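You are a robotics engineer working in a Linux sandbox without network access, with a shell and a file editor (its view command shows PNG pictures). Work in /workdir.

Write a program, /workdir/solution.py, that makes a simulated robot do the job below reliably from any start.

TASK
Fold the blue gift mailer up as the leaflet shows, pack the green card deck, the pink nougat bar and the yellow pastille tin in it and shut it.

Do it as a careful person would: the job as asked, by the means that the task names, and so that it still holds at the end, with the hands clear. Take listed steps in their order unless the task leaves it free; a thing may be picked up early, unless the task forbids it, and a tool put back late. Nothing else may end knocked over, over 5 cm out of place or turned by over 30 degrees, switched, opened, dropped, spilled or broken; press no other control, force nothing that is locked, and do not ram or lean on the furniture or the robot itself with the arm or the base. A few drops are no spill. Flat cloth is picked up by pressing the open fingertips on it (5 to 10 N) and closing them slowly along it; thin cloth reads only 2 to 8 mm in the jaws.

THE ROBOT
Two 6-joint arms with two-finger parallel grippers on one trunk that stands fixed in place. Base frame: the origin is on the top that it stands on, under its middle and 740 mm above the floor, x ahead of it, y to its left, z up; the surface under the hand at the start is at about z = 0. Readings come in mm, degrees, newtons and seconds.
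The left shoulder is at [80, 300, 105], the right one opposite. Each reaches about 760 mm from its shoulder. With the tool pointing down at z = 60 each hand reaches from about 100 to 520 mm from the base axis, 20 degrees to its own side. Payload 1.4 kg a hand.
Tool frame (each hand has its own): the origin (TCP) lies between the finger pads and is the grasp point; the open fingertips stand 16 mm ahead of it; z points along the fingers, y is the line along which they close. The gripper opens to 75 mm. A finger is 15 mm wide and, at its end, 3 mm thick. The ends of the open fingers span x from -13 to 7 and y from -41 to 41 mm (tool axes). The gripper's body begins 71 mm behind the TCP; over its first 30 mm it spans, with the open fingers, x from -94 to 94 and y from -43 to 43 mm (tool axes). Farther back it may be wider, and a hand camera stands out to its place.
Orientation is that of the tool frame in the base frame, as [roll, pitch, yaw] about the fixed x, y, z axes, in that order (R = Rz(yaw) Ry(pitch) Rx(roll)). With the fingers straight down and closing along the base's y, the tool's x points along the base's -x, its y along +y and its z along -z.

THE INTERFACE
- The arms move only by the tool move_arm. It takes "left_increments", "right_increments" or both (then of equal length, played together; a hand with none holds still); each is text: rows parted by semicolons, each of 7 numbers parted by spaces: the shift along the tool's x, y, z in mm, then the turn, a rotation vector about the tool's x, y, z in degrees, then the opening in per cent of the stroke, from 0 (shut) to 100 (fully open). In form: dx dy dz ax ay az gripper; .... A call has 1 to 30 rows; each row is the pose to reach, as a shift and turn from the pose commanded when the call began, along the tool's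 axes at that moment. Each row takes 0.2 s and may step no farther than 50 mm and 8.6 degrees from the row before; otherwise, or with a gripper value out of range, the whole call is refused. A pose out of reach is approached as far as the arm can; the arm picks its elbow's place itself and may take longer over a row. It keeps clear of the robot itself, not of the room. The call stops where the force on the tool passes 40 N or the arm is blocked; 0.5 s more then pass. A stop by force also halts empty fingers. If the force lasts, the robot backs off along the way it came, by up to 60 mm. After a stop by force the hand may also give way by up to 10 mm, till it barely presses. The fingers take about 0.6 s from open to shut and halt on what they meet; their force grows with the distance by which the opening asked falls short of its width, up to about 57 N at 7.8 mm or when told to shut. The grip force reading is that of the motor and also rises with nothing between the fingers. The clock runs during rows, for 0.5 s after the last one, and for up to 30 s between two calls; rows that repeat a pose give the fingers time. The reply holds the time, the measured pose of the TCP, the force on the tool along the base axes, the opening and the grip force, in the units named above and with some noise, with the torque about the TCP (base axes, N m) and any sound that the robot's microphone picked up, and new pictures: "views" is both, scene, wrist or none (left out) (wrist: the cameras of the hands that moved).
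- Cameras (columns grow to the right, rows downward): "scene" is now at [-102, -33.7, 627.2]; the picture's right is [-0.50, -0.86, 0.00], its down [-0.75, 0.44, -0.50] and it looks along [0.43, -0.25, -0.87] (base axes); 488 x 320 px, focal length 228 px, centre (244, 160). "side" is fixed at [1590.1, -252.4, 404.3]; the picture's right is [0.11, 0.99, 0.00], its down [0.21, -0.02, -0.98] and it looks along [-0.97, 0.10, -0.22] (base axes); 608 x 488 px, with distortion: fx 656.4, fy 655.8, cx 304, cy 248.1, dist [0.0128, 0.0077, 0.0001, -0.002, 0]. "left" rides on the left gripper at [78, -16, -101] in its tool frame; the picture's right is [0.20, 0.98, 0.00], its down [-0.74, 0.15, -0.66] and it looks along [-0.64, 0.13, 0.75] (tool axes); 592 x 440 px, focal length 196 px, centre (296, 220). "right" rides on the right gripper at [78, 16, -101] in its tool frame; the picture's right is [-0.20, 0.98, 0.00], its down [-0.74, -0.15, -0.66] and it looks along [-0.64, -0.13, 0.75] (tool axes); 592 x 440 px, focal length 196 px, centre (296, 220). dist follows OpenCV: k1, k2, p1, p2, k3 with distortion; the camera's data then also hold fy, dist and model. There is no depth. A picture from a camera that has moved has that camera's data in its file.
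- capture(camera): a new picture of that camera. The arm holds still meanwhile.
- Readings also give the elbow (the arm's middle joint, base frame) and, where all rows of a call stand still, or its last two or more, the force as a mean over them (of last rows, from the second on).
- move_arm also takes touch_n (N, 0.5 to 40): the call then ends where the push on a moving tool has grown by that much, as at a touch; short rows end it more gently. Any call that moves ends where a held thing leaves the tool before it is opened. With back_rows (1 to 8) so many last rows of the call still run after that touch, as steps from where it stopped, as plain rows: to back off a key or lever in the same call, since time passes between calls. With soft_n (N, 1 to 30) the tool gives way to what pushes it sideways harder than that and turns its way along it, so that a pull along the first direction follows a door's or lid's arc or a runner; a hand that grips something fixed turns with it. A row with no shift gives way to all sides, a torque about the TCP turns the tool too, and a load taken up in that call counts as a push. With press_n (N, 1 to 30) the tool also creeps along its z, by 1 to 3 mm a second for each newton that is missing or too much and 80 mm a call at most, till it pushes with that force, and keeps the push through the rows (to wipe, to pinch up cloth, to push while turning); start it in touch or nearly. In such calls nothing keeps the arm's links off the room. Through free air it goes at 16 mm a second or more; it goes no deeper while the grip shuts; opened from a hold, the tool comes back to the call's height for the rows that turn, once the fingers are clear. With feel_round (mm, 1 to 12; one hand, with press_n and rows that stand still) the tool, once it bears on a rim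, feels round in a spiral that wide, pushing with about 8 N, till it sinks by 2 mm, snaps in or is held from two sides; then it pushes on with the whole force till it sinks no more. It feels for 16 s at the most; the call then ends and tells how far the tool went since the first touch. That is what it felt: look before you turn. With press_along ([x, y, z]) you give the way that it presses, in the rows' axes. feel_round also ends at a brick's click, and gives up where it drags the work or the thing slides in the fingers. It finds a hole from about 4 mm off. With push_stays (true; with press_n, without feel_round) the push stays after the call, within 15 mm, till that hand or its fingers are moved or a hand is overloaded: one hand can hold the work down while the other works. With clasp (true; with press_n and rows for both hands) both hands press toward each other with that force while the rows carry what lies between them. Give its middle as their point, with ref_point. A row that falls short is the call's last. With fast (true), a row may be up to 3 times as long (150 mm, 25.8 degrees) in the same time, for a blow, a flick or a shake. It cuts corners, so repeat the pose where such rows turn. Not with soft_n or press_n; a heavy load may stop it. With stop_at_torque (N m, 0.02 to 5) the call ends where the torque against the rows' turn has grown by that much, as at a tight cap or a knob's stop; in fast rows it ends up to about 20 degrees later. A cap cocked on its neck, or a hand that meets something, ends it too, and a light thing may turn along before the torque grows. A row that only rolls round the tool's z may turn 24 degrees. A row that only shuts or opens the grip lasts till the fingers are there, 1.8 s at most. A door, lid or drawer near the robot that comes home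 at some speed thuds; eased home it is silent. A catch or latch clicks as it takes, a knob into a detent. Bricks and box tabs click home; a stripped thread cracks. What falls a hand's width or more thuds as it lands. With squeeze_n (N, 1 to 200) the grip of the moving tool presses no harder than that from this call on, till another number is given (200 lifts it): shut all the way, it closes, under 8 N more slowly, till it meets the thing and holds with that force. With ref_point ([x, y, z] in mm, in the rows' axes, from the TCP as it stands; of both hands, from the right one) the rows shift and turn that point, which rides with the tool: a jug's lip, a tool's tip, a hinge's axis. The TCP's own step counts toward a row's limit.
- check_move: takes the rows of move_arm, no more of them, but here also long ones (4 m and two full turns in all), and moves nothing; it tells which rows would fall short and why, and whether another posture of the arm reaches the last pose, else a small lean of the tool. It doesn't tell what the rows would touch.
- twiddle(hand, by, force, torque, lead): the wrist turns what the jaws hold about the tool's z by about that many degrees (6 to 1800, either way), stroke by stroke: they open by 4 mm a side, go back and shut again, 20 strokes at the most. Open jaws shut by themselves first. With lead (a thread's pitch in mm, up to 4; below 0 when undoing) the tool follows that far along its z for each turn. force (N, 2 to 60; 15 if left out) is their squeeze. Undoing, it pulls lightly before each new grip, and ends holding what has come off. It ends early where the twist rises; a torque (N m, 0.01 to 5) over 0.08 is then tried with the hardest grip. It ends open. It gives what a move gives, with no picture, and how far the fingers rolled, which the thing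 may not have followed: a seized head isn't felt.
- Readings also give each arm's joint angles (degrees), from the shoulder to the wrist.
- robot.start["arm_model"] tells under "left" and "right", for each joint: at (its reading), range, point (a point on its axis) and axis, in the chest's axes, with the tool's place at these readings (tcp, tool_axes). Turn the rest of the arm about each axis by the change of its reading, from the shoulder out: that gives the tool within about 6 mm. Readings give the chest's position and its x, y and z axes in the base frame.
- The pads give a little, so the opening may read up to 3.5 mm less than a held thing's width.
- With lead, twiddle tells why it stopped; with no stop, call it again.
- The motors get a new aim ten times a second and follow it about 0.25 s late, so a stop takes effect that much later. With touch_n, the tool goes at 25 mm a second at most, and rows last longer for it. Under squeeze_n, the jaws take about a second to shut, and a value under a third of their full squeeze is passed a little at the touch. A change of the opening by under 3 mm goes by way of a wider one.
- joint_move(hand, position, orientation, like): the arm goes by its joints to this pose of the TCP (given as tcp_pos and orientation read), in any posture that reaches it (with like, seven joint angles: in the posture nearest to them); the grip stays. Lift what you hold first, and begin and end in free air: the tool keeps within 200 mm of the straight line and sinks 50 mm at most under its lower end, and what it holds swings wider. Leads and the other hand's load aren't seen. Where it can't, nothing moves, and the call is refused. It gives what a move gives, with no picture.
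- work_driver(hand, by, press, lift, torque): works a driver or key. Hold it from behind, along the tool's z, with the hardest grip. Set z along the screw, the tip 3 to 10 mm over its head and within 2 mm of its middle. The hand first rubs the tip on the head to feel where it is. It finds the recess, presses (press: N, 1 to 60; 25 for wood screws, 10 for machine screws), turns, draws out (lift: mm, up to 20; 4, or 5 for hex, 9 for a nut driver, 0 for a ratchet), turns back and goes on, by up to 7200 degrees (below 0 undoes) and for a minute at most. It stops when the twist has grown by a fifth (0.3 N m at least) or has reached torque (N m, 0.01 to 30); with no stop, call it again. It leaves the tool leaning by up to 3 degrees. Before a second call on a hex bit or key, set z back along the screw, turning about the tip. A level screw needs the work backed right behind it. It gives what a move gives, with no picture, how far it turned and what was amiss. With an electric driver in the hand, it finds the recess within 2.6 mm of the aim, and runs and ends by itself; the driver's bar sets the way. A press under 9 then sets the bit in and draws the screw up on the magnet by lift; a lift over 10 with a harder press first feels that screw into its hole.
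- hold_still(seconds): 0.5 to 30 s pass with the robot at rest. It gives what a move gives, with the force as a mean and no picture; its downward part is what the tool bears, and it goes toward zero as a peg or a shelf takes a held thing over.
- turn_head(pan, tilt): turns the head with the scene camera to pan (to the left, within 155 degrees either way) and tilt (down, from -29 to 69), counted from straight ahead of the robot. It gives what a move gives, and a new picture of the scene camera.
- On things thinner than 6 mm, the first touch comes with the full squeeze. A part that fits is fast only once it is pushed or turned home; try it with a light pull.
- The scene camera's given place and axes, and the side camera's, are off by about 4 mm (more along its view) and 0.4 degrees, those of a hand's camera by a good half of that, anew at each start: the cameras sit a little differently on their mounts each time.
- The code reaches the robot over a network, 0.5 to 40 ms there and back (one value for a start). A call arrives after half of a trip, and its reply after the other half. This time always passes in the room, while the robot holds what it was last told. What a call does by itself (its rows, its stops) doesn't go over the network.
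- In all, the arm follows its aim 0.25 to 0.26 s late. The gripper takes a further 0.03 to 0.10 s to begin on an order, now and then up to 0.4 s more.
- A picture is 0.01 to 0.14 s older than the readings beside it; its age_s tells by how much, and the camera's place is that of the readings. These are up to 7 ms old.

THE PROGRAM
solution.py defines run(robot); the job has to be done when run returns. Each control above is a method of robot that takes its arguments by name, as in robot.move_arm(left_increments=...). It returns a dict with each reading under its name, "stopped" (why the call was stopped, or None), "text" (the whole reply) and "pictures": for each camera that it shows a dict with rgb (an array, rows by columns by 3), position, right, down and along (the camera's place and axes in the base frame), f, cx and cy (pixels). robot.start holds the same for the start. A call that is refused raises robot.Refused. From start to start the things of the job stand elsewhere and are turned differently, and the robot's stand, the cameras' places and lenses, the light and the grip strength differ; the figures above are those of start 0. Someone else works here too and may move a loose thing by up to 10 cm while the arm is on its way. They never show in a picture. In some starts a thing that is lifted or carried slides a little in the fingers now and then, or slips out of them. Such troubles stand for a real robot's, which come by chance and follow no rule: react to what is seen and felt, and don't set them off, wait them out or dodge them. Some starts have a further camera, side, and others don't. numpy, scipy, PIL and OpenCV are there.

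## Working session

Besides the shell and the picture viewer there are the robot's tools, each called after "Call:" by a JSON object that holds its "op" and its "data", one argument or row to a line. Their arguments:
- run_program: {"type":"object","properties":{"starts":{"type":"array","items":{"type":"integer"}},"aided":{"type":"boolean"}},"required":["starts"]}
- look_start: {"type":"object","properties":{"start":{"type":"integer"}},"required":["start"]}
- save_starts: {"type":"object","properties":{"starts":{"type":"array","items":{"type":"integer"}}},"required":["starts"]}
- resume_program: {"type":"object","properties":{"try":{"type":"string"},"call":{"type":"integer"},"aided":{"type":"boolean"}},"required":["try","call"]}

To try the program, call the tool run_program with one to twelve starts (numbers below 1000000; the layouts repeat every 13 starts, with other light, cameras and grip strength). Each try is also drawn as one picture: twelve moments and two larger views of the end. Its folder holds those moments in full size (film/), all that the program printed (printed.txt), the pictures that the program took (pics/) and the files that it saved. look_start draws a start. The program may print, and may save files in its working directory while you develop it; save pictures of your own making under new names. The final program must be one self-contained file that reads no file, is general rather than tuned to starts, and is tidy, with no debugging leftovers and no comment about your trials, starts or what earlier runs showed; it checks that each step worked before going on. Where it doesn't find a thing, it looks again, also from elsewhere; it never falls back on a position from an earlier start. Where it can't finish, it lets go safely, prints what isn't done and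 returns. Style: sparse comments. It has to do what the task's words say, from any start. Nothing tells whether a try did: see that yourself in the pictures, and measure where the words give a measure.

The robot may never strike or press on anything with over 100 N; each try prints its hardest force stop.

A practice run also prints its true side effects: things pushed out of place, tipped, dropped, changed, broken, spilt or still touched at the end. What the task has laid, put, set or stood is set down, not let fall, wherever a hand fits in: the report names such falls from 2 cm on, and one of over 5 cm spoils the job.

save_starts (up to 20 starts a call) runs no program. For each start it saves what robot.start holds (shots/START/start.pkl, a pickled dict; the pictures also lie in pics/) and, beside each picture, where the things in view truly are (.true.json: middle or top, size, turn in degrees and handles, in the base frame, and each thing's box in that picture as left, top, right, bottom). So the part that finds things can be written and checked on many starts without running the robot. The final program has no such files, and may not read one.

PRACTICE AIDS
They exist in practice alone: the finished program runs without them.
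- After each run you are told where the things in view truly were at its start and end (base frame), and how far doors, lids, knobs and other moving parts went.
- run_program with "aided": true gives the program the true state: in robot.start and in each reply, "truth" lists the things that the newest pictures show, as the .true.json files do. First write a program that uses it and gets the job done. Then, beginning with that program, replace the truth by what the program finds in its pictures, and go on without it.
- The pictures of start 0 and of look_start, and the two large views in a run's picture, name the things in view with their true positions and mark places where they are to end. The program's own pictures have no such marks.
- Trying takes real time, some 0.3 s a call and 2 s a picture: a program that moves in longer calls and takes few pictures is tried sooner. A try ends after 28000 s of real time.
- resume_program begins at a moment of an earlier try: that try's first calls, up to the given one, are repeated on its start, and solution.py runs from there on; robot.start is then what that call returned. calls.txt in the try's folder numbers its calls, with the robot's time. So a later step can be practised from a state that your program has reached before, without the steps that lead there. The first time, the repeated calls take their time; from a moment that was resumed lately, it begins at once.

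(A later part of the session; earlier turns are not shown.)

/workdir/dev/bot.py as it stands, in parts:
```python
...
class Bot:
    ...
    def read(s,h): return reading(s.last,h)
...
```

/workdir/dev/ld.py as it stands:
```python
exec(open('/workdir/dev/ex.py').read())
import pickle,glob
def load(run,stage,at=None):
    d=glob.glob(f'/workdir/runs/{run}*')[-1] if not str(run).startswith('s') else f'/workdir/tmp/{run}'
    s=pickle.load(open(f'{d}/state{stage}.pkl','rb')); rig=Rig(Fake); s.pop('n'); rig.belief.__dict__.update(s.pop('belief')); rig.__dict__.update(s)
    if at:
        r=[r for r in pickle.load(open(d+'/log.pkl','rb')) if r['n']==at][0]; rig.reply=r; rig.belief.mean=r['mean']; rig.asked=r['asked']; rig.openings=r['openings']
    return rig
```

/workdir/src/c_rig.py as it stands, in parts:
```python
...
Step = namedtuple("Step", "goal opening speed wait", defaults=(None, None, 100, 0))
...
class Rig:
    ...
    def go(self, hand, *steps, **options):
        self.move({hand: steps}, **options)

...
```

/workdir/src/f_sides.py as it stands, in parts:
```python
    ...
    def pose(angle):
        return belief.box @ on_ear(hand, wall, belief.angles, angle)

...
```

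```bash
cd /workdir && cat src/f_sides.py && cat src/h_run.py && wc -l src/*.py
```

```text
# ---------------------------------------------------------------- ears and side walls

EAR_PLACE = (205, 56, -102)
SIDE_PLACE = (220, 35, -88)
# A right hand's azimuth, lean and spin at the start and at the end of folding each ear.
EAR_ATTITUDES = {"back": ((180, 62, 220), (104, 50, 103)), "front": ((150, 34, 240), (100, 13, 172))}


def own(hand, angles):
    """The angles of the mailer as the right hand would meet them in this hand's place."""
    return {name.replace(hand, "@").replace(OTHER[hand], "left").replace("@", "right"): angle
            for name, angle in angles.items()}


def work_place(rig, hand, usual, poses):
    """A pose of the mailer near the usual one at which a hand reaches these poses while the other holds it."""
    def ease(box):
        return min(rig.ease(hand, [box @ pose for pose in poses], room),
                   grip_ease(rig, OTHER[hand], [belief.box, box], belief.angles["front"])[0])

    belief, room = rig.belief, rig.room(hand, 0, rig.fixtures, REST, floor=-30)
    usual = np.array(usual) if hand == "right" else np.array([usual[0], -usual[1], -180 - usual[2]])
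    places = free_places(rig, belief.angles, PANELS["base"][3], 400, usual - (40, 50, 14), usual + (20, 50, 14))
    return rig.best(sorted(places, key=lambda box: way_length(box, planar(*usual))), ease, 10)[1]


def on_ear(hand, wall, angles, angle):
    """The hand's pose in the mailer's frame that holds an ear at this angle."""
    first, last = np.array(EAR_ATTITUDES[wall])
    ear, attitude = f"right {wall} ear", tool((0, 0, 0), *first + (last - first) * max(0, angle) / 160)
    return mirrored(hand, against([ear], {**own(hand, angles), ear: angle}, (126, 88 if wall == "back" else -88), attitude))


def fold_ear(rig, hand, wall):
    belief, ear = rig.belief, f"{hand} {wall} ear"

    def pose(angle):
        return belief.box @ on_ear(hand, wall, belief.angles, angle)

    start = belief.angles[ear] - 18
    rig.travel(hand, pose(start) @ shift(z=-25), 0)
    check(rig, hand, moved=1)
    rig.go(hand, *[Step(pose(angle), speed=80) for angle in np.linspace(start, 165, 9)], Step(wait=3))
    rig.go(hand, *[Step(pose(angle)) for angle in (140, 115, 90, 62)], Step(pose(62) @ shift(z=-45)))
    belief.expect(wall, belief.angles[wall], 3)
    if gauge(rig, ear, (0, 110), hand, "scene") < 64:
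        raise Trouble(f"the {ear} does not stay in")


def fold_ears(rig, hand):
    holder, angles = OTHER[hand], rig.belief.angles
    poses = [on_ear(hand, wall, angles, angle) for wall in EAR_ATTITUDES for angle in (-18, 40, 160)]
    rig.travel(hand, REST)
    bring(rig, holder, work_place(rig, hand, EAR_PLACE, poses))
    for wall in EAR_ATTITUDES:
        fold_ear(rig, hand, wall)
    let_go(rig, holder)


def under_side(angle):
    """The shut right hand under the far end of the side wall's three panels."""
    share = np.clip(angle / 70, 0, 1)
    attitude = blend(tool((0, 0, 0), 160, 45, 300), turn(22 * X) @ tool((0, 0, 0), 180, 25, -90), share)
    return against(["right inner"], {"right outer": angle}, (230 - 4 * share, 30 - 45 * share), attitude)


def rolling(angle):
    """Pose and opening with which the right hand has turned the inner wall over the top by this angle."""
    lean, radius = np.interp(angle, (110, 165), (25, 0)), np.interp(angle, (0, 180), (58, 50))
    x, z = 90 - radius * sin(angle) + 5 * cos(angle), 75 + radius * cos(angle) + 5 * sin(angle)
    opening = (96 - x) / cos(lean)
    return shift(x, -15, z) @ turn(22 * X) @ tool((0, 0, 0), 180, lean, -90) @ shift(y=-opening / 2), opening


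def raise_side(rig, hand):
    belief, holder = rig.belief, OTHER[hand]
    roll = turn(-9 * SIGN[hand] * Y, -93 * SIGN[hand] * X)
    low = shift(z=-14) @ roll @ mirrored(hand, under_side(0))
    poses = [shift(30 * SIGN[hand]) @ low, *[mirrored(hand, rolling(angle)[0]) for angle in (0, 90, 180)]]
    place = work_place(rig, hand, SIDE_PLACE, poses)
    rig.travel(hand, REST)
    hold = bring(rig, holder, place, [place @ roll])
    box = belief.box
    rig.travel(hand, box @ poses[0], 0)
    rig.go(holder, hold(box @ roll))
    rig.move({holder: [Step(), Step(), hold(box)],
              hand: [Step(box @ low), Step(box @ shift(z=14) @ low),
                     *[Step(box @ mirrored(hand, under_side(angle)), speed=80) for angle in range(20, 91, 10)]]})
    belief.expect("back", belief.angles["back"], 4)
    for wall in EAR_ATTITUDES:
        belief.expect(f"{hand} {wall} ear", 90, 3)
    for crease in ("top", "inner"):
        belief.expect(f"{hand} {crease}", belief.angles[f"{hand} {crease}"] + 5, 6)
    if gauge(rig, f"{hand} outer", (0, 100), "scene", *HANDS) < 72:
        raise Trouble(f"the {hand} wall did not come up")
    rig.go(holder, holding(rig, holder)(belief.box, 90))
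    belief.expect("front", 89, 3)


def roll_side(rig, hand):
    belief, box = rig.belief, rig.belief.box
    course = [rolling(angle) for angle in range(0, 181, 15)]
    for pose, opening in course:
        rig.go(hand, Step(box @ mirrored(hand, pose), opening, 60), squeeze_n=20)
    rig.go(hand, Step(opening=0, wait=1))
    rig.go(hand, Step(opening=30), Step(rig.goal(hand) @ shift(z=-75)))
    for crease in ("outer", "top", "inner"):
        belief.expect(f"{hand} {crease}", 90, 2)
    belief.expect("back", 86, 4)
    check(rig, "scene", *HANDS, moved=3)
    let_go(rig, OTHER[hand])


# ---------------------------------------------------------------- the job

STAGES = [("find the mailer", survey),
          ("fold the front wall up", raise_front),
          ("lift the lid", lift_lid),
          ("fold the back wall up", bend_back),
          ("fold the left ears in", lambda rig: fold_ears(rig, "left")),
          ("fold the right ears in", lambda rig: fold_ears(rig, "right")),
          ("raise the right wall", lambda rig: raise_side(rig, "right")),
          ("roll the right wall", lambda rig: roll_side(rig, "right")),
          ("raise the left wall", lambda rig: raise_side(rig, "left")),
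          ("roll the left wall", lambda rig: roll_side(rig, "left"))]


def run(robot):
    rig = Rig(robot)
    for index, (_, stage) in enumerate(STAGES):
        try:
            stage(rig)
        except (Trouble, robot.Refused) as trouble:
            print(f"Stopped because {trouble}. Not done: " + "; ".join(name for name, _ in STAGES[index:]))
            return
  212 src/a_geom.py
  417 src/b_see.py
  299 src/c_rig.py
  314 src/d_start.py
  313 src/e_fold.py
  113 src/f_sides.py
   24 src/h_run.py
 1692 total
```

```bash
cd /workdir && cat src/c_rig.py
```

```text
# ---------------------------------------------------------------- moving

# A goal is a pose, reached on a straight line, or six joint angles, or None to stay.
Step = namedtuple("Step", "goal opening speed wait", defaults=(None, None, 100, 0))
ROW = 0.2
STIFFNESS = 1000 * np.array([300, 400, 440, 60, 18, 15])
REST = np.array([-25.0, -20, 112, 72, 90, 0])


def tool(tip, azimuth, lean=0.0, spin=0.0):
    """A hand whose fingers lean from straight down towards the azimuth. With no spin its camera is on top."""
    return shift(*tip) @ turn(azimuth * Z) @ turn(-lean * Y) @ turn(180 * X) @ turn(spin * Z)


def mirrored(hand, pose):
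    """The left hand's counterpart of a right hand's pose in the mailer's frame."""
    return pose if hand == "right" else np.diag([-1, 1, 1, 1]) @ pose @ np.diag([1, -1, 1, 1])


FINGER_BALLS = np.array([[0, 1, -4, 4], [-4, 2, -16, 8], [-3, 3, -31, 8], [-20, 3, -31, 8], [-5, 6, -49, 11],
                         [-22, 6, -49, 11], [-39, 6, -51, 11], [-7, 10, -69, 14], [-32, 10, -69, 14],
                         [-57, 10, -70, 14], [-81, 10, -79, 14]], float)
PALM_BALLS = np.array([[x, y, -95, 20] for x in (-79, -56, -32, -9) for y in (-26, 0, 26)]
                      + [[-45, 0, z, 35] for z in (-130, -158, -186)] + [[20, 0, -132, 15], [45, 0, -132, 15]], float)


def arm_balls(hand, q, tip, opening):
    """Spheres that fill a hand and its arm; those of the fingers come first."""
    finger = FINGER_BALLS + [0, opening / 2, 0, 0]
    balls = np.vstack([finger, finger * [1, -1, 1, 1], PALM_BALLS, [83, 16 * SIGN[hand], -127, 28]])
    chain = links(hand, q)
    arm = [apply(chain[3], [(0, 0, -WRIST), (20, 0, -35), (48, 0, 0)]),
           apply(chain[1], [(-60, 0, z) for z in range(0, 250, 50)]),
           apply(chain[0], [(0, 0, z) for z in range(0, 270, 53)])]
    return np.vstack([np.c_[apply(tip, balls[:, :3]), balls[:, 3]], np.c_[np.vstack(arm), np.full(14, 38)]])


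def slab(pose, corners):
    low, high = corners.min(0), corners.max(0)
    return pose @ shift(*(low + high) / 2), (high - low) / 2


def strips(name):
    """Slabs that together cover a panel; a wing's slanted edge takes several."""
    edge = SAMPLES[OWNERS == list(PANELS).index(name)]
    bounds = np.linspace(edge[:, 0].min(), edge[:, 0].max(), 6 if "wing" in name else 2)
    return [slab(np.eye(4), edge[(edge[:, 0] > a - 2) & (edge[:, 0] < b + 2)]) for a, b in zip(bounds, bounds[1:])]


STRIPS = [(name, *strip) for name in PANELS for strip in strips(name)]
FEET = np.array([[0, 0, 0], *[shoulder(hand) * [1, 1, 0] for hand in HANDS]])
BODY = [slab(shift(30) @ turn(-19.5 * Y), cuboid((-15, 15), (-15, 15), (0, 640))),
        slab(np.eye(4), cuboid((-42, 42), (-42, 42), (0, 50))),
        *[slab(shift(*foot), cuboid((-42, 42), (-42, 42), (0, 140))) for foot in FEET[1:]]]


class Rig:
    """The robot with what it believes about itself and the things round it."""

    def __init__(self, robot):
        self.robot, self.reply, self.belief = robot, dict(robot.start), Belief()
        self.asked = {hand: self.joints(hand) for hand in HANDS}
        self.openings = {hand: self.width(hand) for hand in HANDS}
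        self.adrift = set(HANDS)
        self.fixtures = list(BODY)
        self.items, self.loads, self.packed = {}, {}, []
        self.table, self.work_areas = None, []
        self.clicks = 0
        self.random = np.random.default_rng(0)

    def joints(self, hand):
        return np.delete(self.reply[hand + "_joint angles"], 2)

    def width(self, hand):
        return self.reply[hand + "_opening"]

    def force(self, hand):
        return np.array(self.reply[hand + "_contact_force"])

    def pose(self, hand):
        return self.belief.hand(hand, self.joints(hand))

    def goal(self, hand):
        return self.belief.hand(hand, self.asked[hand])

    def call(self, control, **arguments):
        """Uses one of the robot's controls and returns the views that come with the reply."""
        reply = getattr(self.robot, control)(**arguments)
        self.reply = {**{key: self.reply[key] for key in self.robot.start}, **reply}
        self.clicks += "click" in reply["text"]
        state = [{hand: read(hand) for hand in HANDS} for read in (self.joints, self.width)]
        return [self.belief.mount(View(name, picture, *state))
                for name, picture in (reply.get("pictures") or {}).items() if name in PART]

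    def look(self, *cameras):
        return [view for camera in cameras for view in self.call("capture", camera=camera)]

    def rows(self, plans):
        """Joint angles and openings, row by row; the hands take their n-th steps together."""
        rows = {hand: [(self.asked[hand], self.openings[hand])] for hand in plans}
        for steps in itertools.zip_longest(*plans.values(), fillvalue=Step()):
            courses, count = [], 1
            for hand, step in zip(plans, steps):
                course = self.course(hand, rows[hand][-1][0], step.goal)
                marks = [links(hand, course(share))[4] for share in np.linspace(0, 1, 7)]
                for a, b in zip(marks, marks[1:]):
                    way = max(norm((b - a)[:3, 3]), min(5.8, step.speed / 20) * norm(turn_of(inv(a) @ b)))
                    count = max(count, int(np.ceil(6 * way / (step.speed * ROW))))
                courses.append(course)
            for hand, step, course in zip(plans, steps, courses):
                opening = rows[hand][-1][1]
                change = 0 if step.opening is None else step.opening - opening
                levels = max(1, abs(change) // 3.2)
                rows[hand] += [(course(i / count), opening + change * np.ceil(levels * i / count) / levels)
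                               for i in range(1, count + 1)]
                rows[hand] += rows[hand][-1:] * round(max(s.wait for s in steps) / ROW)
        return rows

    def reach(self, hand, goal):
        q, margin = (goal, 1) if goal.ndim == 1 else self.belief.aim(hand, goal)
        if margin < 0:
            raise Trouble(f"the {hand} hand cannot reach its place")
        return q

    def course(self, hand, q, goal):
        if goal is None or goal.ndim == 1:
            return lambda share: q if goal is None else q + share * (goal - q)
        start = self.belief.hand(hand, q)
        return lambda share: self.reach(hand, blend(start, goal, share))

    def increments(self, hand, rows):
        back, lines = inv(links(hand, self.asked[hand])[4] @ TIP_TO_TCP), []
        for q, opening in rows:
            change = back @ links(hand, q)[4] @ TIP_TO_TCP
            row = *change[:3, 3], *turn_of(change), np.clip(100 * opening / STROKE, 0, 100)
            lines.append(" ".join(f"{value:.3f}" for value in row))
        return "; ".join(lines)

    def move(self, plans, **options):
        """Plays lists of steps by hand. A row that falls short in clear space is asked again with a slight lean."""
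        rows, spare = self.rows(plans), 10
        while (count := min(31, *map(len, rows.values())) - 1) > 0:
            texts = {hand + "_increments": self.increments(hand, rows[hand][1:count + 1]) for hand in plans}
            for hand in plans:
                self.asked[hand], self.openings[hand] = rows[hand][count]
            self.call("move_arm", **texts, **options)
            short = {key.split()[0]: int(re.search(r"\d+", text)[0])
                     for key, text in self.reply.items() if "out of reach" in key}
            for hand in plans:
                rows[hand] = rows[hand][min([count, *short.values()]):]
                self.asked[hand], self.openings[hand] = rows[hand][0]
                if self.reply["stopped"] or hand in short:
                    self.asked[hand] = self.joints(hand) - self.give(
                        hand, self.joints(hand), self.force(hand), self.reply[hand + "_wrist_torque"], TIP_TO_TCP)
                    self.adrift.add(hand)
            spare -= len(short)
            if self.reply["stopped"] or spare < 0 or any(
                    self.room(hand, self.width(hand), [], floor=-99)(rows[hand][0][0]) < 5 for hand in short):
                raise Trouble(f"a move ended early: {self.reply['stopped'] or 'out of reach'}")
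            for hand in plans if short else ():
                q, opening = rows[hand][0]
                leaning = q + self.random.normal(0, [0, 0, 0, 0.1, 0.1, 0.3])
                rows[hand][:1] = [(via, opening) for via in np.linspace(self.asked[hand], leaning, 3)]

    def go(self, hand, *steps, **options):
        self.move({hand: steps}, **options)

    def anchor(self, hand):
        """Makes the robot's commanded pose known again after a stop."""
        if hand in self.adrift:
            tcp = links(hand, self.asked[hand])[4] @ TIP_TO_TCP
            angles = Rotation.from_matrix(tcp[:3, :3]).as_euler("xyz", degrees=True)
            with contextlib.suppress(self.robot.Refused):
                self.call("joint_move", hand=hand, position=tcp[:3, 3].tolist(), orientation=angles.tolist())
                self.adrift.remove(hand)

    def obstacles(self, panels=None, skip=()):
        panels = self.belief.panels() if panels is None else panels
        return (self.fixtures + [(panels[name] @ pose, half) for name, pose, half in STRIPS if name not in skip]
                + [slab(pose, item_corners(name)) for name, pose in self.items.items() if name not in skip])

    def room(self, hand, opening, obstacles=None, other_q=None, floor=0.0, berth=1.0):
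        """A function that tells how clear of everything an arm is at given joint angles."""
        other = OTHER[hand]
        other_q = self.asked[other] if other_q is None else other_q
        theirs = arm_balls(other, other_q, self.belief.hand(other, other_q), self.openings[other])
        slabs = [(shift(z=floor - 500), [2000, 2000, 500])] + (self.obstacles() if obstacles is None else obstacles)
        backs, halves = inv([pose for pose, _ in slabs]), np.array([half for _, half in slabs])

        def clearance(q):
            tip = self.belief.hand(hand, q)
            balls = arm_balls(hand, q, tip, opening)[:-6]
            if hand in self.loads:
                load = cuboid((-0.4, 0, 0.4), (-0.35, 0.35), (0,)) * ITEMS[self.loads[hand]]
                balls = np.vstack([balls, np.c_[apply(tip, load), np.full(len(load), 16)]])
            local = balls[:, :3] @ backs[:, :3, :3].transpose(0, 2, 1) + backs[:, None, :3, 3]
            things = norm(np.maximum(abs(local) - halves[:, None], 0), axis=2) - balls[:, 3]
            arms = norm(balls[:, :3] - theirs[:, None, :3], axis=2) - theirs[:, 3:] - balls[:, 3]
            return min(things.min(), arms.min() / berth, 2 * body_gap(hand, q) + 4)
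        return clearance

    def route(self, hand, end, clearance):
        """Joint angles to pass through on a clear way to the end."""
        start = self.asked[hand]
        needs = [(q, clearance(q) - 3) for q in (start, end)]

        def free(q):
            ways = [(need, abs(q - near).max()) for near, need in needs]
            return clearance(q) > min(14, *(max(need + way / 4, min(0, need + way)) for need, way in ways))

        def open_way(a, b):
            shares = np.linspace(0, 1, 3 + int((abs(b - a) * [2, 2, 2, 1.3, 1, 0.7]).max() / 4))[1:-1]
            return all(free(a + share * (b - a)) for share in self.random.permutation(shares))

        if open_way(start, end):
            return [end]
        trees = [[[start]], [[end]]]
        for attempt in range(1500):
            spread = min(1.5, 0.3 + attempt / 100) * np.array([20, 18, 18, 22, 22, 25])
            via = start + self.random.uniform() * (end - start) + self.random.normal([0, -0.7, 0, 0, 0, 0]) * spread
            via = np.clip(via, np.maximum(LOW + 4, [-70, -30, 40, -90, 0, -120]), HIGH - 4)
            if not free(via):
                continue
            joined = [next((way + [via] for way in sorted(tree, key=lambda w: norm(w[-1] - via) + 30 * len(w))[:3]
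                            if open_way(way[-1], via)), None) for tree in trees]
            if all(joined):
                return joined[0][1:] + joined[1][-2::-1]
            for tree, way in zip(trees, joined):
                tree += [way] if way else []
        raise Trouble(f"the {hand} hand finds no clear way")

    def travel(self, hand, goal, opening=None):
        """Goes through free air to a pose or to joint angles."""
        end, opening = self.reach(hand, goal), self.openings[hand] if opening is None else opening
        if abs(end - self.asked[hand]).max() < 0.01 and opening == self.openings[hand]:
            return
        way = self.route(hand, end, self.room(hand, self.width(hand) if hand in self.loads else opening, berth=3))
        self.go(hand, Step(opening=opening), *[Step(q, speed=220) for q in way])
        self.anchor(hand)

    def rest(self):
        for hand in sorted(HANDS, key=lambda hand: self.asked[hand][1]):
            self.travel(hand, REST)

    def ease(self, hand, poses, clearance=None):
        """The least of the joint margins and clearances at these poses."""
        least = np.inf
        for pose in poses:
            q, margin = self.belief.aim(hand, pose)
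            least = min(least, 2 * margin, clearance(q) if clearance and margin > 0 else 2 * body_gap(hand, q) + 4)
            if least < -10:
                break
        return least

    def best(self, options, score, enough=10):
        """The first option that scores enough, or else the one that scores most."""
        scored = []
        for option in options:
            scored.append((score(option), option))
            if scored[-1][0] >= enough:
                break
        if not scored:
            raise Trouble("there is no room to work")
        return max(scored, key=lambda pair: pair[0])

    @staticmethod
    def give(hand, q, force, torque=(0, 0, 0), point=np.eye(4)):
        """How far the soft joints give under a force and a torque at a point of the hand."""
        here, *nudged = [links(hand, q + d)[4] @ point for d in 0.01 * np.eye(7, 6, -1)]
        work = [np.degrees((pose - here)[:3, 3] @ force) + 1000 * turn_of(pose @ inv(here)) @ torque for pose in nudged]
        return np.degrees(work) / 0.01 / STIFFNESS

    def pushing(self, hand, pose, force):
        """The pose to ask of the soft arm so that it stays at a pose while it exerts a force."""
        q = self.belief.aim(hand, pose)[0]
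        return self.belief.hand(hand, q + self.give(hand, q, force))

    def touch(self, hand, pose, level):
        """Lowers the fingertips from just above a pose onto a surface at a known level. Returns the pose on it."""
        idle, tips = self.force(hand)[2], cuboid((-5, 5), np.array([-1, 1]) * (self.width(hand) / 2 + 1.5), (0,))
        pose = shift(z=level - apply(pose, tips)[:, 2].min()) @ pose
        for depth in range(0, 21, 3):
            self.go(hand, Step(self.pushing(hand, shift(z=-depth) @ pose, -8 * Z), speed=40))
            if self.force(hand)[2] - idle > 5 and (self.pose(hand) - self.goal(hand))[2, 3] > 2:
                break
        else:
            raise Trouble(f"the {hand} hand feels nothing under it")
        q, sunk = self.joints(hand), level - (1.8 if self.width(hand) > 5 else 0.5)
        self.belief.learn(hand, lambda e: apply(self.belief.hand(hand, q, e), tips)[:, 2].min() - sunk, 0.4)
        return pose

    def press(self, hand, pose, level, force):
        """Pushes straight down on a surface with about that force."""
        pose = self.touch(hand, pose, level)
        self.go(hand, Step(self.pushing(hand, pose, -force * Z), speed=40))
        if force > 15:
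            self.go(hand, Step(self.pushing(hand, pose, self.force(hand) * [0.8, 0.8, 0] - force * Z), speed=40))
```

```bash
cd /workdir && cat src/e_fold.py | sed -n 95,215p; grep -n "def gauge" -A 28 src/d_start.py; grep -n "def check" -A 28 src/d_start.py
```

```text
        check(rig, hand, moved=1)
        rig.go(hand, Step(shift(z=5) @ place(LANDING), speed=60))
        rig.touch(hand, place(LANDING), 0)
        rig.go(hand, *steps(WALK[:1], 60, 9), *steps(WALK[:2], 10), *steps(WALK[2:], 60, wait=0.2))
        if gauge(rig, "front", (0, 40), hand) > 16:
            break
        rig.go(hand, Step(place(shift(0, -10, 25) @ LANDING)))
    else:
        raise Trouble("no finger got under the front wall")
    rig.go(hand, *steps(ARC, 60), Step(wait=4), *steps(ARC[:2:-1], 100), Step(place(shift(0, -12, 18) @ ARC[3][0])))
    rig.go(other, Step(shift(z=30) @ belief.box @ pin))
    gauge(rig, "front", (0, 100), hand, other)
    rig.rest()


def raise_front(rig):
    later = lid_place(rig)
    place = front_place(rig, later)
    lifter = np.vstack(hand_shapes("left", 0)[:5])
    rig.work_areas = [WORK_AREA, np.vstack([apply(later @ shift(x) @ LID_ENTRY, lifter) for x in (0, -40)])]
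    clear_area(rig, slide_way(rig, place) + [blend(place, later, 0.5), later])
    slide(rig, place)
    fold_front(rig)


# ---------------------------------------------------------------- the back wall

WING_TIP = np.array([146, 202, 0])
TILT = turn(-9 * X, WING_TIP) @ turn(10 * Y, WING_TIP)
LID_ENTRY = mirrored("left", tool((54, 268, 5), 160, 57, -90))
FRONT_GRIPS = [tool((x, -54, 50), 180, lean, spin) for x, lean in ((55, 30), (55, 10), (45, -15), (-30, -10))
               for spin in (180, 0)]
BASE_PINS = [tool((55, y, CARD), *attitude) for y, *attitude in (
    (0, 135, 20, 120), (-12, 150, 20, 135), (-12, 165, 30, 150), (0, 165, 40, 150))]
SIDE_PIN = tool((208, 25, CARD), 90, 0, 180)
BEND_PLACE = planar(218, 10, -88)
FINGER_EDGES = np.array([(x, side * thick, z) for a, b in zip(FINGER, FINGER[1:4])
                         for z, low, thick in np.linspace(a, b, 12) for x in (low, 5) for side in (1, -1)])


def on_wall(hand, box, front, grip):
    return box @ turn((90 - front) * X, PANELS["front"][1]) @ mirrored(hand, grip)


def grip_ease(rig, hand, boxes, front):
    """A hand's best grip on the front wall for taking the mailer through these poses, with its ease."""
    clearance = rig.room(hand, 30, rig.fixtures, REST)
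    boxes = [*boxes, shift(z=40) @ boxes[0]]
    return rig.best(FRONT_GRIPS, lambda grip: rig.ease(hand, [on_wall(hand, box, front, grip) for box in boxes],
                                                       clearance), 20)


def take_front(rig, hand, boxes):
    """Grips the front wall so that the hand can take the mailer through these poses."""
    belief = rig.belief
    _, grip = grip_ease(rig, hand, [belief.box, *boxes], belief.angles["front"])

    def over(height):
        return shift(z=height) @ on_wall(hand, belief.box, belief.angles["front"], grip)

    for _ in range(4):
        box = belief.box
        rig.travel(hand, over(40), 34)
        check(rig, hand, moved=2)
        if norm((belief.box - box)[:3, 3]) < 12:
            break
    rig.go(hand, Step(over(38)), Step(over(0), speed=80), Step(opening=0, wait=0.6), squeeze_n=40)
    return holding(rig, hand)


def holding(rig, hand):
    """For a hand that grips the front wall, a function that gives its step to a pose of the mailer and a wall angle."""
    grip = inv(rig.belief.panels()["front"]) @ rig.goal(hand)
    return lambda box, front=rig.belief.angles["front"]: Step(fold({"front": front}, box)["front"] @ grip, speed=80)


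def let_go(rig, hand):
    rig.go(hand, Step(opening=34, wait=0.4), Step(shift(z=45) @ rig.goal(hand)))


def against(flaps, angles, spot, attitude):
    """The shut right hand against the outer face of flaps that lie in one plane, its tip at a spot of the blank."""
    panel = fold(angles)[flaps[0]]
    pose = shift(*apply(panel, (*spot, 0))) @ attitude
    points = apply(inv(panel) @ pose, FINGER_EDGES)
    over = np.any([(abs(points - middle[:3, 3]) < half + 2)[:, :2].all(1)
                   for name, middle, half in STRIPS if name in flaps], 0)
    return shift(*-points[over, 2].max() * panel[:3, 2]) @ pose


def flattest(rig, poses):
    """The first of these poses that the left hand takes with ease."""
    room = rig.room("left", 0, rig.fixtures, REST, floor=-16)
    return rig.best(poses, lambda pose: rig.ease("left", [pose], room), 16)[1]


def behind_corner(rig, box, back):
    """The left hand bearing the lid's corner with the back wall at this angle. It slips outwards as it lifts."""
    slant, skew, lid, x = (np.interp(back, (0, 25, 90), values) for values in (
        (-20, 8, 22), (33, 14, 8), (0, 11, 12), (52, 53, 61)))
    return flattest(rig, (box @ mirrored("left", against(
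        ("lid", "tuck"), {"back": back, "lid": lid}, (x, 264 + back / 6),
        turn((back + lid) * X) @ tool((0, 0, 0), 180 + slant + more / 3, 90 - skew - more, -90)))
                          for more in range(0, 36 - int(skew), 2)))


def behind_wing(rig, box, back):
    """The left hand bearing the lid close to the back wall, turned as far behind the wing as the arm allows."""
    skew = np.interp(back, (10, 20, 35, 60, 85, 110, 140), (42, 33, 15, 0, -8, -18, -28))
    lid = fold({"back": back, "lid": rig.belief.angles["lid"]})["lid"]
    return flattest(rig, (box @ mirrored("left", lid @ tool((72, 146 + back / 10, -1), 218 + more / 2, 90 - skew - more, -15)
                                         @ shift(-5)) for more in range(0, 30, 3)))


def pin_ease(rig, box):
    """The best way for the right hand to pin the base while the left one raises the lid, with its ease."""
    room = rig.room("right", 0, rig.fixtures, rig.belief.aim("left", behind_corner(rig, box, 90))[0], floor=-30)
    return rig.best(BASE_PINS, lambda pin: rig.ease("right", [box @ pin, shift(z=30) @ box @ pin], room), 20)


def lid_place(rig):
69:def gauge(rig, crease, span, *cameras):
70-    check(rig, *cameras, moved=2, spans={crease: span})
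71-    return rig.belief.angles[crease]
72-
73-
74-def calibrate(rig, hand):
75-    """Learns an arm's errors from pictures of the blank taken in different postures."""
76-    edges = apply(rig.belief.box, SAMPLES[::10])
77-    clearance, options, views = rig.room(hand, STROKE, floor=35), [], []
78-    for x, y, z, azimuth, lean, spin in rig.random.uniform((-200, -200, 70, 0, 0, 0), (200, 200, 130, 360, 40, 360),
79-                                                           (2500, 6)):
80-        pose = tool(edges.mean(0) + [x, y, z], azimuth, lean, spin)
81-        rays = apply(inv(pose), edges) - [77, 0, -117]
82-        worth = ((rays @ [-0.64, 0, 0.75] > 0.68 * norm(rays, axis=1)) / norm(rays, axis=1)).sum()
83-        options.append((worth, pose))
84-    options = [(worth, solve(hand, pose)[0]) for worth, pose in sorted(options, key=lambda option: -option[0])[:1000]
85-               if rig.ease(hand, [pose], clearance) > 12]
86-    for _ in options[:3]:
87-        taken = [REST] + [view.joints[hand] for view in views]
88-        rig.travel(hand, max(options, key=lambda o: o[0] ** 2 * min(100, *norm(o[1] - taken, axis=1)))[1])
89-        views += check(rig, hand)
90-    if views:
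91-        find_fingertips(rig.belief, views)
92-        note_items(rig, [rig.belief.mount(view) for view in views])
93-
94-
95-def note_items(rig, views):
96-    for view, name in itertools.product(views, ITEMS):
97-        pose = None if name in rig.packed else find_item(view, name)
44:def check(rig, *cameras, moved=0.0, spans=None):
45-    """Brings the mailer's place and angles up to date. Creases may be anywhere in their spans."""
46-    belief, views, fits = rig.belief, rig.look(*cameras), []
47-    belief.cov[PLACE, PLACE] += np.diag([1, 1, 0.16]) * moved ** 2
48-    mean, cov = belief.mean.copy(), belief.cov.copy()
49-    for reach in (0, 30, 120):
50-        if reach:
51-            views += [] if any(view.name == "scene" for view in views) else rig.look("scene")
52-            belief.mean, belief.cov = np.r_[mean[:ANGLES.start], belief.mean[ANGLES]], cov.copy()
53-            head, = [belief.mount(view) for view in views if view.name == "scene"]
54-            belief.expect_box(find_moved(head, belief, reach), 6)
55-        for crease, (low, high) in (spans or {}).items():
56-            views = [belief.mount(view) for view in views] if reach else views
57-            angle = max(range(low, high + 1, 4), key=lambda a: agreement(views, belief.panels({crease: a})))
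58-            belief.expect(crease, angle, 4)
59-        fits.append((belief.fit(views) - reach / 1000, belief.mean, belief.cov))
60-        if fits[-1][0] > 0.78:
61-            break
62-    share, belief.mean, belief.cov = max(fits, key=lambda fit: fit[0])
63-    if share < 0.5:
64-        belief.mean, belief.cov = mean, cov
65-        raise Trouble("the mailer is not as it should be")
66-    return views
67-
68-
69-def gauge(rig, crease, span, *cameras):
70-    check(rig, *cameras, moved=2, spans={crease: span})
71-    return rig.belief.angles[crease]
72-
```

```bash
cd /workdir && cat mk rs so film; sed -n 1,60p dev/rel.py; ls runs | tail -3
```

```text
#!/usr/bin/env python
"""mk [final | first last [rundir]] [at=call] [x=extra.py] [moves=1]"""
import sys,glob,pickle
a=[x for x in sys.argv[1:] if '=' not in x]; kw=dict(x.split('=') for x in sys.argv[1:] if '=' in x)
s=''.join(open(f).read() for f in sorted(glob.glob('/workdir/src/*.py')))
if a!=['final']:
    s+=(open(kw['x']).read() if 'x' in kw else '')+open('/workdir/dev/trace.py').read()+f"DEV.update(first={a[0]},last={a[1]},moves={kw.get('moves',0)})\n"
    if a[2:]:
        d=f'/workdir/runs/{a[2]}'
        if 'at' in kw:
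            n=int(kw['at']); st=max((x for x in(pickle.load(open(f,'rb')) for f in glob.glob(d+'/state*.pkl')) if x['n']<=n),key=lambda x:x['n'])
            for r in pickle.load(open(d+'/log.pkl','rb')):
                if r['n']>n: break
                st['belief']['mean']=r['mean']; st.update(n=r['n'],asked=r['asked'],openings=r.get('openings') or {h:r[h+'_opening'] for h in('left','right')},**r.get('more',{}))
                if r['cov'] is not None: st['belief']['cov']=r['cov'].astype(float)
        else: st=pickle.load(open(f'{d}/state{a[0]}.pkl','rb'))
        s+=f"DEV['state']={pickle.dumps(st)!r}\n"; print('resume at call',st['n'])
open('/workdir/solution.py','w').write(s)
#!/usr/bin/env python
"""replica run: rs seed [first [last]] [k=v sim options] ; film via ./film"""
import sys,os,glob,pickle
os.environ['OMP_NUM_THREADS']=os.environ['OPENBLAS_NUM_THREADS']='1'
sys.path.insert(0,'/workdir/dev'); import sim
sim.cv2.setNumThreads(1)
a=[x for x in sys.argv[1:] if '=' not in x]; kw={k:eval(v) for k,v in(x.split('=') for x in sys.argv[1:] if '=' in x)}
seed=int(a[0]); first=int(a[1]) if a[1:] else 0; last=int(a[2]) if a[2:] else 99; d=f'/workdir/tmp/s{seed}'; os.makedirs(d,exist_ok=True)
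G={}
for f in sorted(glob.glob('/workdir/src/*.py'))+([kw.pop('x')] if 'x' in kw else [])+['/workdir/dev/trace.py']: exec(compile(open(f).read(),f,'exec'),G)
G['DEV'].update(dir=d,first=first,last=last,moves=kw.pop('moves',0))
if first:
    s=sim.Sim.__new__(sim.Sim); s.__dict__=pickle.load(open(f'{d}/sim{first}.pkl','rb')); s.__dict__.update(kw); s.start=s.reply(); G['DEV']['state']=open(f'{d}/state{first}.pkl','rb').read()
else:
    for f in glob.glob(d+'/*'): os.remove(f)
    s=sim.Sim(seed,**kw)
s.film=[s.d.time,.2]; s.frames=[]; G['run'](s); pickle.dump(s.__dict__,open(d+'/end.pkl','wb'))
#!/bin/bash
# so seed|rundir stage : compact log
f=tmp/s$1/out.txt; [ -f $f ] || f=$(ls runs/$1*/out.txt | tail -1)
grep -A900 "== ${2:-0} " $f | grep -v '^ *[<>] gauge' | tail -n ${3:-60} | sed 's/  */ /g;s/\[ /[/g' | cut -c1-${4:-200}
#!/usr/bin/env python
"""film seed t0 t1 n [ex,ey,ez (box frame eye)] [ax,ay,az] [f]"""
import sys,pickle; sys.path.insert(0,'/workdir/dev'); from sim import *
a=sys.argv; s=Sim.__new__(Sim); s.__dict__=pickle.load(open(f'/workdir/tmp/s{a[1]}/end.pkl','rb')); ims=[]; B=None
for t in np.linspace(float(a[2]),float(a[3]),int(a[4])):
    tt,q=min(s.frames,key=lambda f:abs(f[0]-t)); s.d.qpos[:]=q; mujoco.mj_kinematics(s.m,s.d)
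    if B is None: B=s.body('base'); B=planar(*B[:2,3],-90)
    im=s.view(apply(B,eval(a[5]) if a[5:] else (200,-420,330)),apply(B,eval(a[6]) if a[6:] else (0,0,60)),float(a[7]) if a[7:] else 330,340,260).copy(); cv2.putText(im,'%.1f'%tt,(4,14),0,.5,(255,255,0)); ims.append(im)
while len(ims)%4: ims.append(im*0)
cv2.imwrite('/workdir/tmp/a.png',np.vstack([np.hstack(ims[i:i+4]) for i in range(0,len(ims),4)])[...,::-1])
"""rel run n0 n1 hand panel : fingertip in a panel's true frame"""
import sys
exec(open('/workdir/dev/ld.py').read()); np.set_printoptions(precision=1,suppress=True,linewidth=200)
exec(open('/workdir/dev/trace.py').read().split('def true_line')[0])
run,n0,n1,hand,panel=sys.argv[1:6]; d=glob.glob(f'/workdir/runs/{run}*')[-1]
rig=Rig(Fake); T={}
for f in glob.glob(d+'/state*.pkl')[:1]: rig.belief.__dict__.update(pickle.load(open(f,'rb'))['belief'])
off=np.zeros(3)
for r in pickle.load(open(d+'/log.pkl','rb')):
    for t in r.get('truth') or []:
        n=t['name'].replace('blue gift mailer','').strip() or 'base'; T[TRUE_NAMES.get(n,n)]=t
    rig.reply=r; rig.belief.mean=r['mean']; rig.asked=r['asked']; b=T['base']
    if r['cov'] is not None: off=r['mean'][PLACE]-[*b['centre'][:2],b['yaw']]
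    if int(n0)<=r['n']<=int(n1):
        A={c:T[c]['now'] for c in CREASES if 'now' in T.get(c,{})}
        P=inv(fold(A,planar(*(off+[*b['centre'][:2],b['yaw']])))[panel])
        print(r['n'],'%.0f'%A.get(panel,0),'tip',(P@rig.pose(hand))[:3,3],'goal',(P@rig.goal(hand))[:3,3],'dq',rig.joints(hand)-rig.asked[hand],'F',P[:3,:3]@rig.force(hand))
        from scipy.spatial import ConvexHull
        PP=fold(A,planar(*(off+[*b['centre'][:2],b['yaw']]))); o=[]
        for h in HANDS:
            sh=[apply(rig.pose(h),s) for s in hand_shapes(h,rig.width(h))]+arm_shapes(h,rig.joints(h))
            for i,s in enumerate(sh):
                E=ConvexHull(s).equations
                if s[:,2].min()<3 and i<12: o.append('%s%d-table %.0f'%(h[0],i,s[:,2].min()))
                for k,n in enumerate(PANELS):
                    e=SAMPLES[OWNERS==k]; e=np.vstack([e.mean(0)+(e-e.mean(0))*f for f in (1,.8,.6,.4,.2)]); g=(apply(PP[n],e)@E[:,:3].T+E[:,3]).max(1)-1.5
                    if g.min()<4: o.append('%s%d-%s %.0f %s'%(h[0],i,short(n),g.min(),e[g.argmin()][:2].round()))
        print('     ',*o)
033_start3
034_start3
035_start3
```

```bash
cd /workdir && cat dev/trace.py && python - <<'E'
s=open('src/f_sides.py').read()
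s=s.replace("""    rig.go(hand, *[Step(pose(angle), speed=80) for angle in np.linspace(start, 165, 9)], Step(wait=3))
""","""    rig.go(hand, *[Step(pose(angle), speed=80) for angle in np.linspace(start, 125, 7)])
    rig.go(hand, Step(pose(140), speed=80))
    rig.go(hand, Step(pose(155), speed=80), Step(wait=3))
""")
open('src/f_sides.py','w').write(s)
E
./mk 4 5 035_start3 moves=1
```

```text
# ================= development tracing (not part of the final program)
import pickle, time, traceback, os, functools
np.set_printoptions(precision=1, suppress=True, linewidth=220)
DEV = dict(out=None, truth={}, n=0, log=[], depth=0, ims=[], dir='.', first=0, last=99, state=None)
def say(*a): print(' ' * DEV['depth'] + ' '.join(map(str, a)), file=DEV['out'], flush=True)
def short(n): return ''.join(w[0] for w in n.split()) if ' ' in n else n[0].upper()
TRUE_NAMES = {'front wall': 'front', 'back wall': 'back', 'tuck flap': 'tuck', 'lid tuck': 'tuck'}
for _s in HANDS: TRUE_NAMES.update({f'{_s} outer wall': f'{_s} outer', f'{_s} wall top': f'{_s} top', f'{_s} inner wall': f'{_s} inner', f'front {_s} ear': f'{_s} front ear', f'back {_s} ear': f'{_s} back ear', f'{_s} lid wing': f'{_s} wing', f'lid {_s} wing': f'{_s} wing'})
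def true_line(rig):
    T, B = DEV['truth'], rig.belief; b = T.get('base'); o = []
    if b and 'centre' in b: o.append('box %s err %s z%.0f t%s' % (B.mean[PLACE], np.r_[B.mean[PLACE][:2] - b['centre'][:2], wrap(B.mean[PLACE][2] - b['yaw'])], b['centre'][2], b.get('tilt')))
    if (type(rig.robot).__name__ == 'Sim'): o[-1:] = ['box %s t%s' % (B.mean[PLACE], b['tilt'])] + ['%s%s' % (h[0], (inv(B.box) @ rig.pose(h) - inv(planar(*b['centre'][:2], b['yaw'])) @ rig.robot.body(h + 'tip'))[:3, 3]) for h in HANDS if rig.asked[h][0] > 0]
    for c in CREASES:
        t = T.get(c, {}).get('now', np.nan)
        if abs(t) > 2 or abs(B.angles[c]) > 2: o.append('%s %.0f/%.0f' % (short(c), B.angles[c], t))
    return ' '.join(o)
_call, _fit = Rig.call, Belief.fit
def call(self, control, **k):
    v = _call(self, control, **k); r = self.reply; DEV['n'] += 1; DEV['rig'] = self
    for t in r.get('truth') or []:
        n = t['name'].replace('blue gift mailer', '').strip() or 'base'; DEV['truth'][TRUE_NAMES.get(n, n)] = t
    odd = {a: b for a, b in r.items() if 'reach' in a or a == 'sound' or a == 'stopped' and b}
    if odd: say('!!', DEV['n'], *[a[:5] + ' ' + str(b).replace('the arm would ', '') for a, b in odd.items()])
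    if control == 'move_arm' and DEV.get('moves'):
        T = DEV['truth']; b = T.get('base', {}); old = DEV.setdefault('old', {}); ch = ['%s%.0f' % (short(c), T[c]['now']) for c in CREASES if 'now' in T.get(c, {}) and abs(T[c]['now'] - old.get(c, 0)) > 1.5 and not old.update({c: T[c]['now']})]
        say('m', DEV['n'], 't%.0f' % r['clock'], *['%s d%s F%s o%.1f' % (h[0], (self.pose(h) - self.goal(h))[:3, 3].round().astype(int), self.force(h).round().astype(int), self.width(h)) for h in HANDS if h + '_increments' in k or DEV['moves'] > 1], '|', *['%.0f' % x for x in (*b.get('centre', ()), b.get('yaw', 0), b.get('tilt') or 0)], *ch)
    if not (type(self.robot).__name__ == 'Sim'): DEV['log'].append(dict(r, n=DEV['n'], mean=self.belief.mean.copy(), cov=self.belief.cov.copy() if v else None, asked=dict(self.asked), openings=dict(self.openings), more=dict(items=dict(self.items), loads=dict(self.loads), packed=list(self.packed)), pictures={a.name: r['pictures'][a.name] for a in v}))
    return v
def fit(self, views):
    m = _fit(self, views); say('fit', DEV['n'], ''.join(v.name[0] for v in views), '%.2f' % m, true_line(DEV['rig']))
    for v in views:
        im = v.rgb[..., ::-1].astype(np.uint8).copy(); im[cv2.morphologyEx(v.hidden, cv2.MORPH_GRADIENT, np.ones((2, 2))) > 0] = (0, 255, 255); px, n, *_ = self.contour(v)
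        if len(px):
            for p, f in zip(px, self.edge_offsets(v, px, n, np.full(len(px), 2.5))[1]): cv2.circle(im, tuple(np.round(p).astype(int)), 1, (0, 255, 0) if f else (0, 0, 255), -1)
        cv2.imwrite('%s/ov_%03d_%s.jpg' % (DEV['dir'], DEV['n'], v.name[0]), im if v.name == 'scene' else im[::-1, ::-1])
    return m
Rig.call, Belief.fit = call, fit
def brief(a):
    if isinstance(a, np.ndarray) and a.shape == (4, 4): return str(np.r_[a[:3, 3], heading(a[:, 0])].round())
    if isinstance(a, list) and len(a) > 5: return '..'
    if isinstance(a, (list, tuple)): return '(' + ','.join(map(brief, a[:3])) + ')'
    return '%.1f' % a if isinstance(a, float) else str(a)[:30]
def traced(f):
    @functools.wraps(f)
    def g(rig, *a, **k):
        say('>', f.__name__, *map(brief, a), 'call', DEV['n'], 't%.0f' % rig.reply['clock']); DEV['depth'] += 1
        try: r = f(rig, *a, **k)
        finally: DEV['depth'] -= 1
        if r is not None and not callable(r): say('<', f.__name__, brief(r))
        if (type(rig.robot).__name__ == 'Sim'):
            h = {k: round(v) for k, v in rig.robot.hits.items() if v > 1}; rig.robot.hits.clear()
            if h: say('  hits', h)
        return r
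    return g
for _n, _f in list(globals().items()):
    if type(_f).__name__ == 'function' and _f.__code__.co_varnames[:1] == ('rig',) and _n not in ('true_line', 'check', 'holds', 'inside_table', 'fixture_gap', 'note_items', 'slide_way', 'clear_area', 'locate_blank', 'best_stroke', 'set_aside', 'let_go', 'pin_down', 'holding', 'free_places', 'take_front', 'behind_wing', 'behind_corner', 'flattest', 'swing_back') and 'ease' not in _n: globals()[_n] = traced(_f)
def run(robot):
    DEV['out'] = DEV['out'] or open(DEV['dir'] + '/out.txt', 'w'); rig = DEV['rig'] = Rig(robot)
    if DEV['state']:
        s = pickle.loads(DEV['state']); DEV['n'] = s.pop('n'); rig.belief.__dict__.update(s.pop('belief')); rig.__dict__.update(s)
    try:
        for i, (name, stage) in enumerate(STAGES):
            if not DEV['first'] <= i <= DEV['last']: continue
            t = time.process_time(); say('==', i, name); stage(rig)
            say('== done', i, 'call', DEV['n'], 't%.0f' % rig.reply['clock'], 'cpu%.0f' % (time.process_time() - t))
            s = {k: v for k, v in rig.__dict__.items() if k not in ('robot', 'reply')}; s.update(belief=rig.belief.__dict__, n=DEV['n']); pickle.dump(s, open(f"{DEV['dir']}/state{i + 1}.pkl", 'wb'))
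            if (type(robot).__name__ == 'Sim'): pickle.dump(robot.__dict__, open(f"{DEV['dir']}/sim{i + 1}.pkl", 'wb'))
        say('ALL DONE')
    except Exception as e: say('FAILED', [f'{f.name}:{f.lineno}' for f in traceback.extract_tb(e.__traceback__) if f.name != 'g'], repr(e)); print('failed')
    finally:
        say('end', 't%.1f' % rig.reply['clock'], {k: round(v) for k, v in vars(robot).get('hits', {}).items() if v > 1}, true_line(rig)); say('items', *[(t.get('centre'), t.get('yaw'), t.get('tilt')) for k, t in DEV['truth'].items() if k in ITEMS])
        if DEV['log']: pickle.dump(DEV['log'], open('log.pkl', 'wb'))
resume at call 140
```

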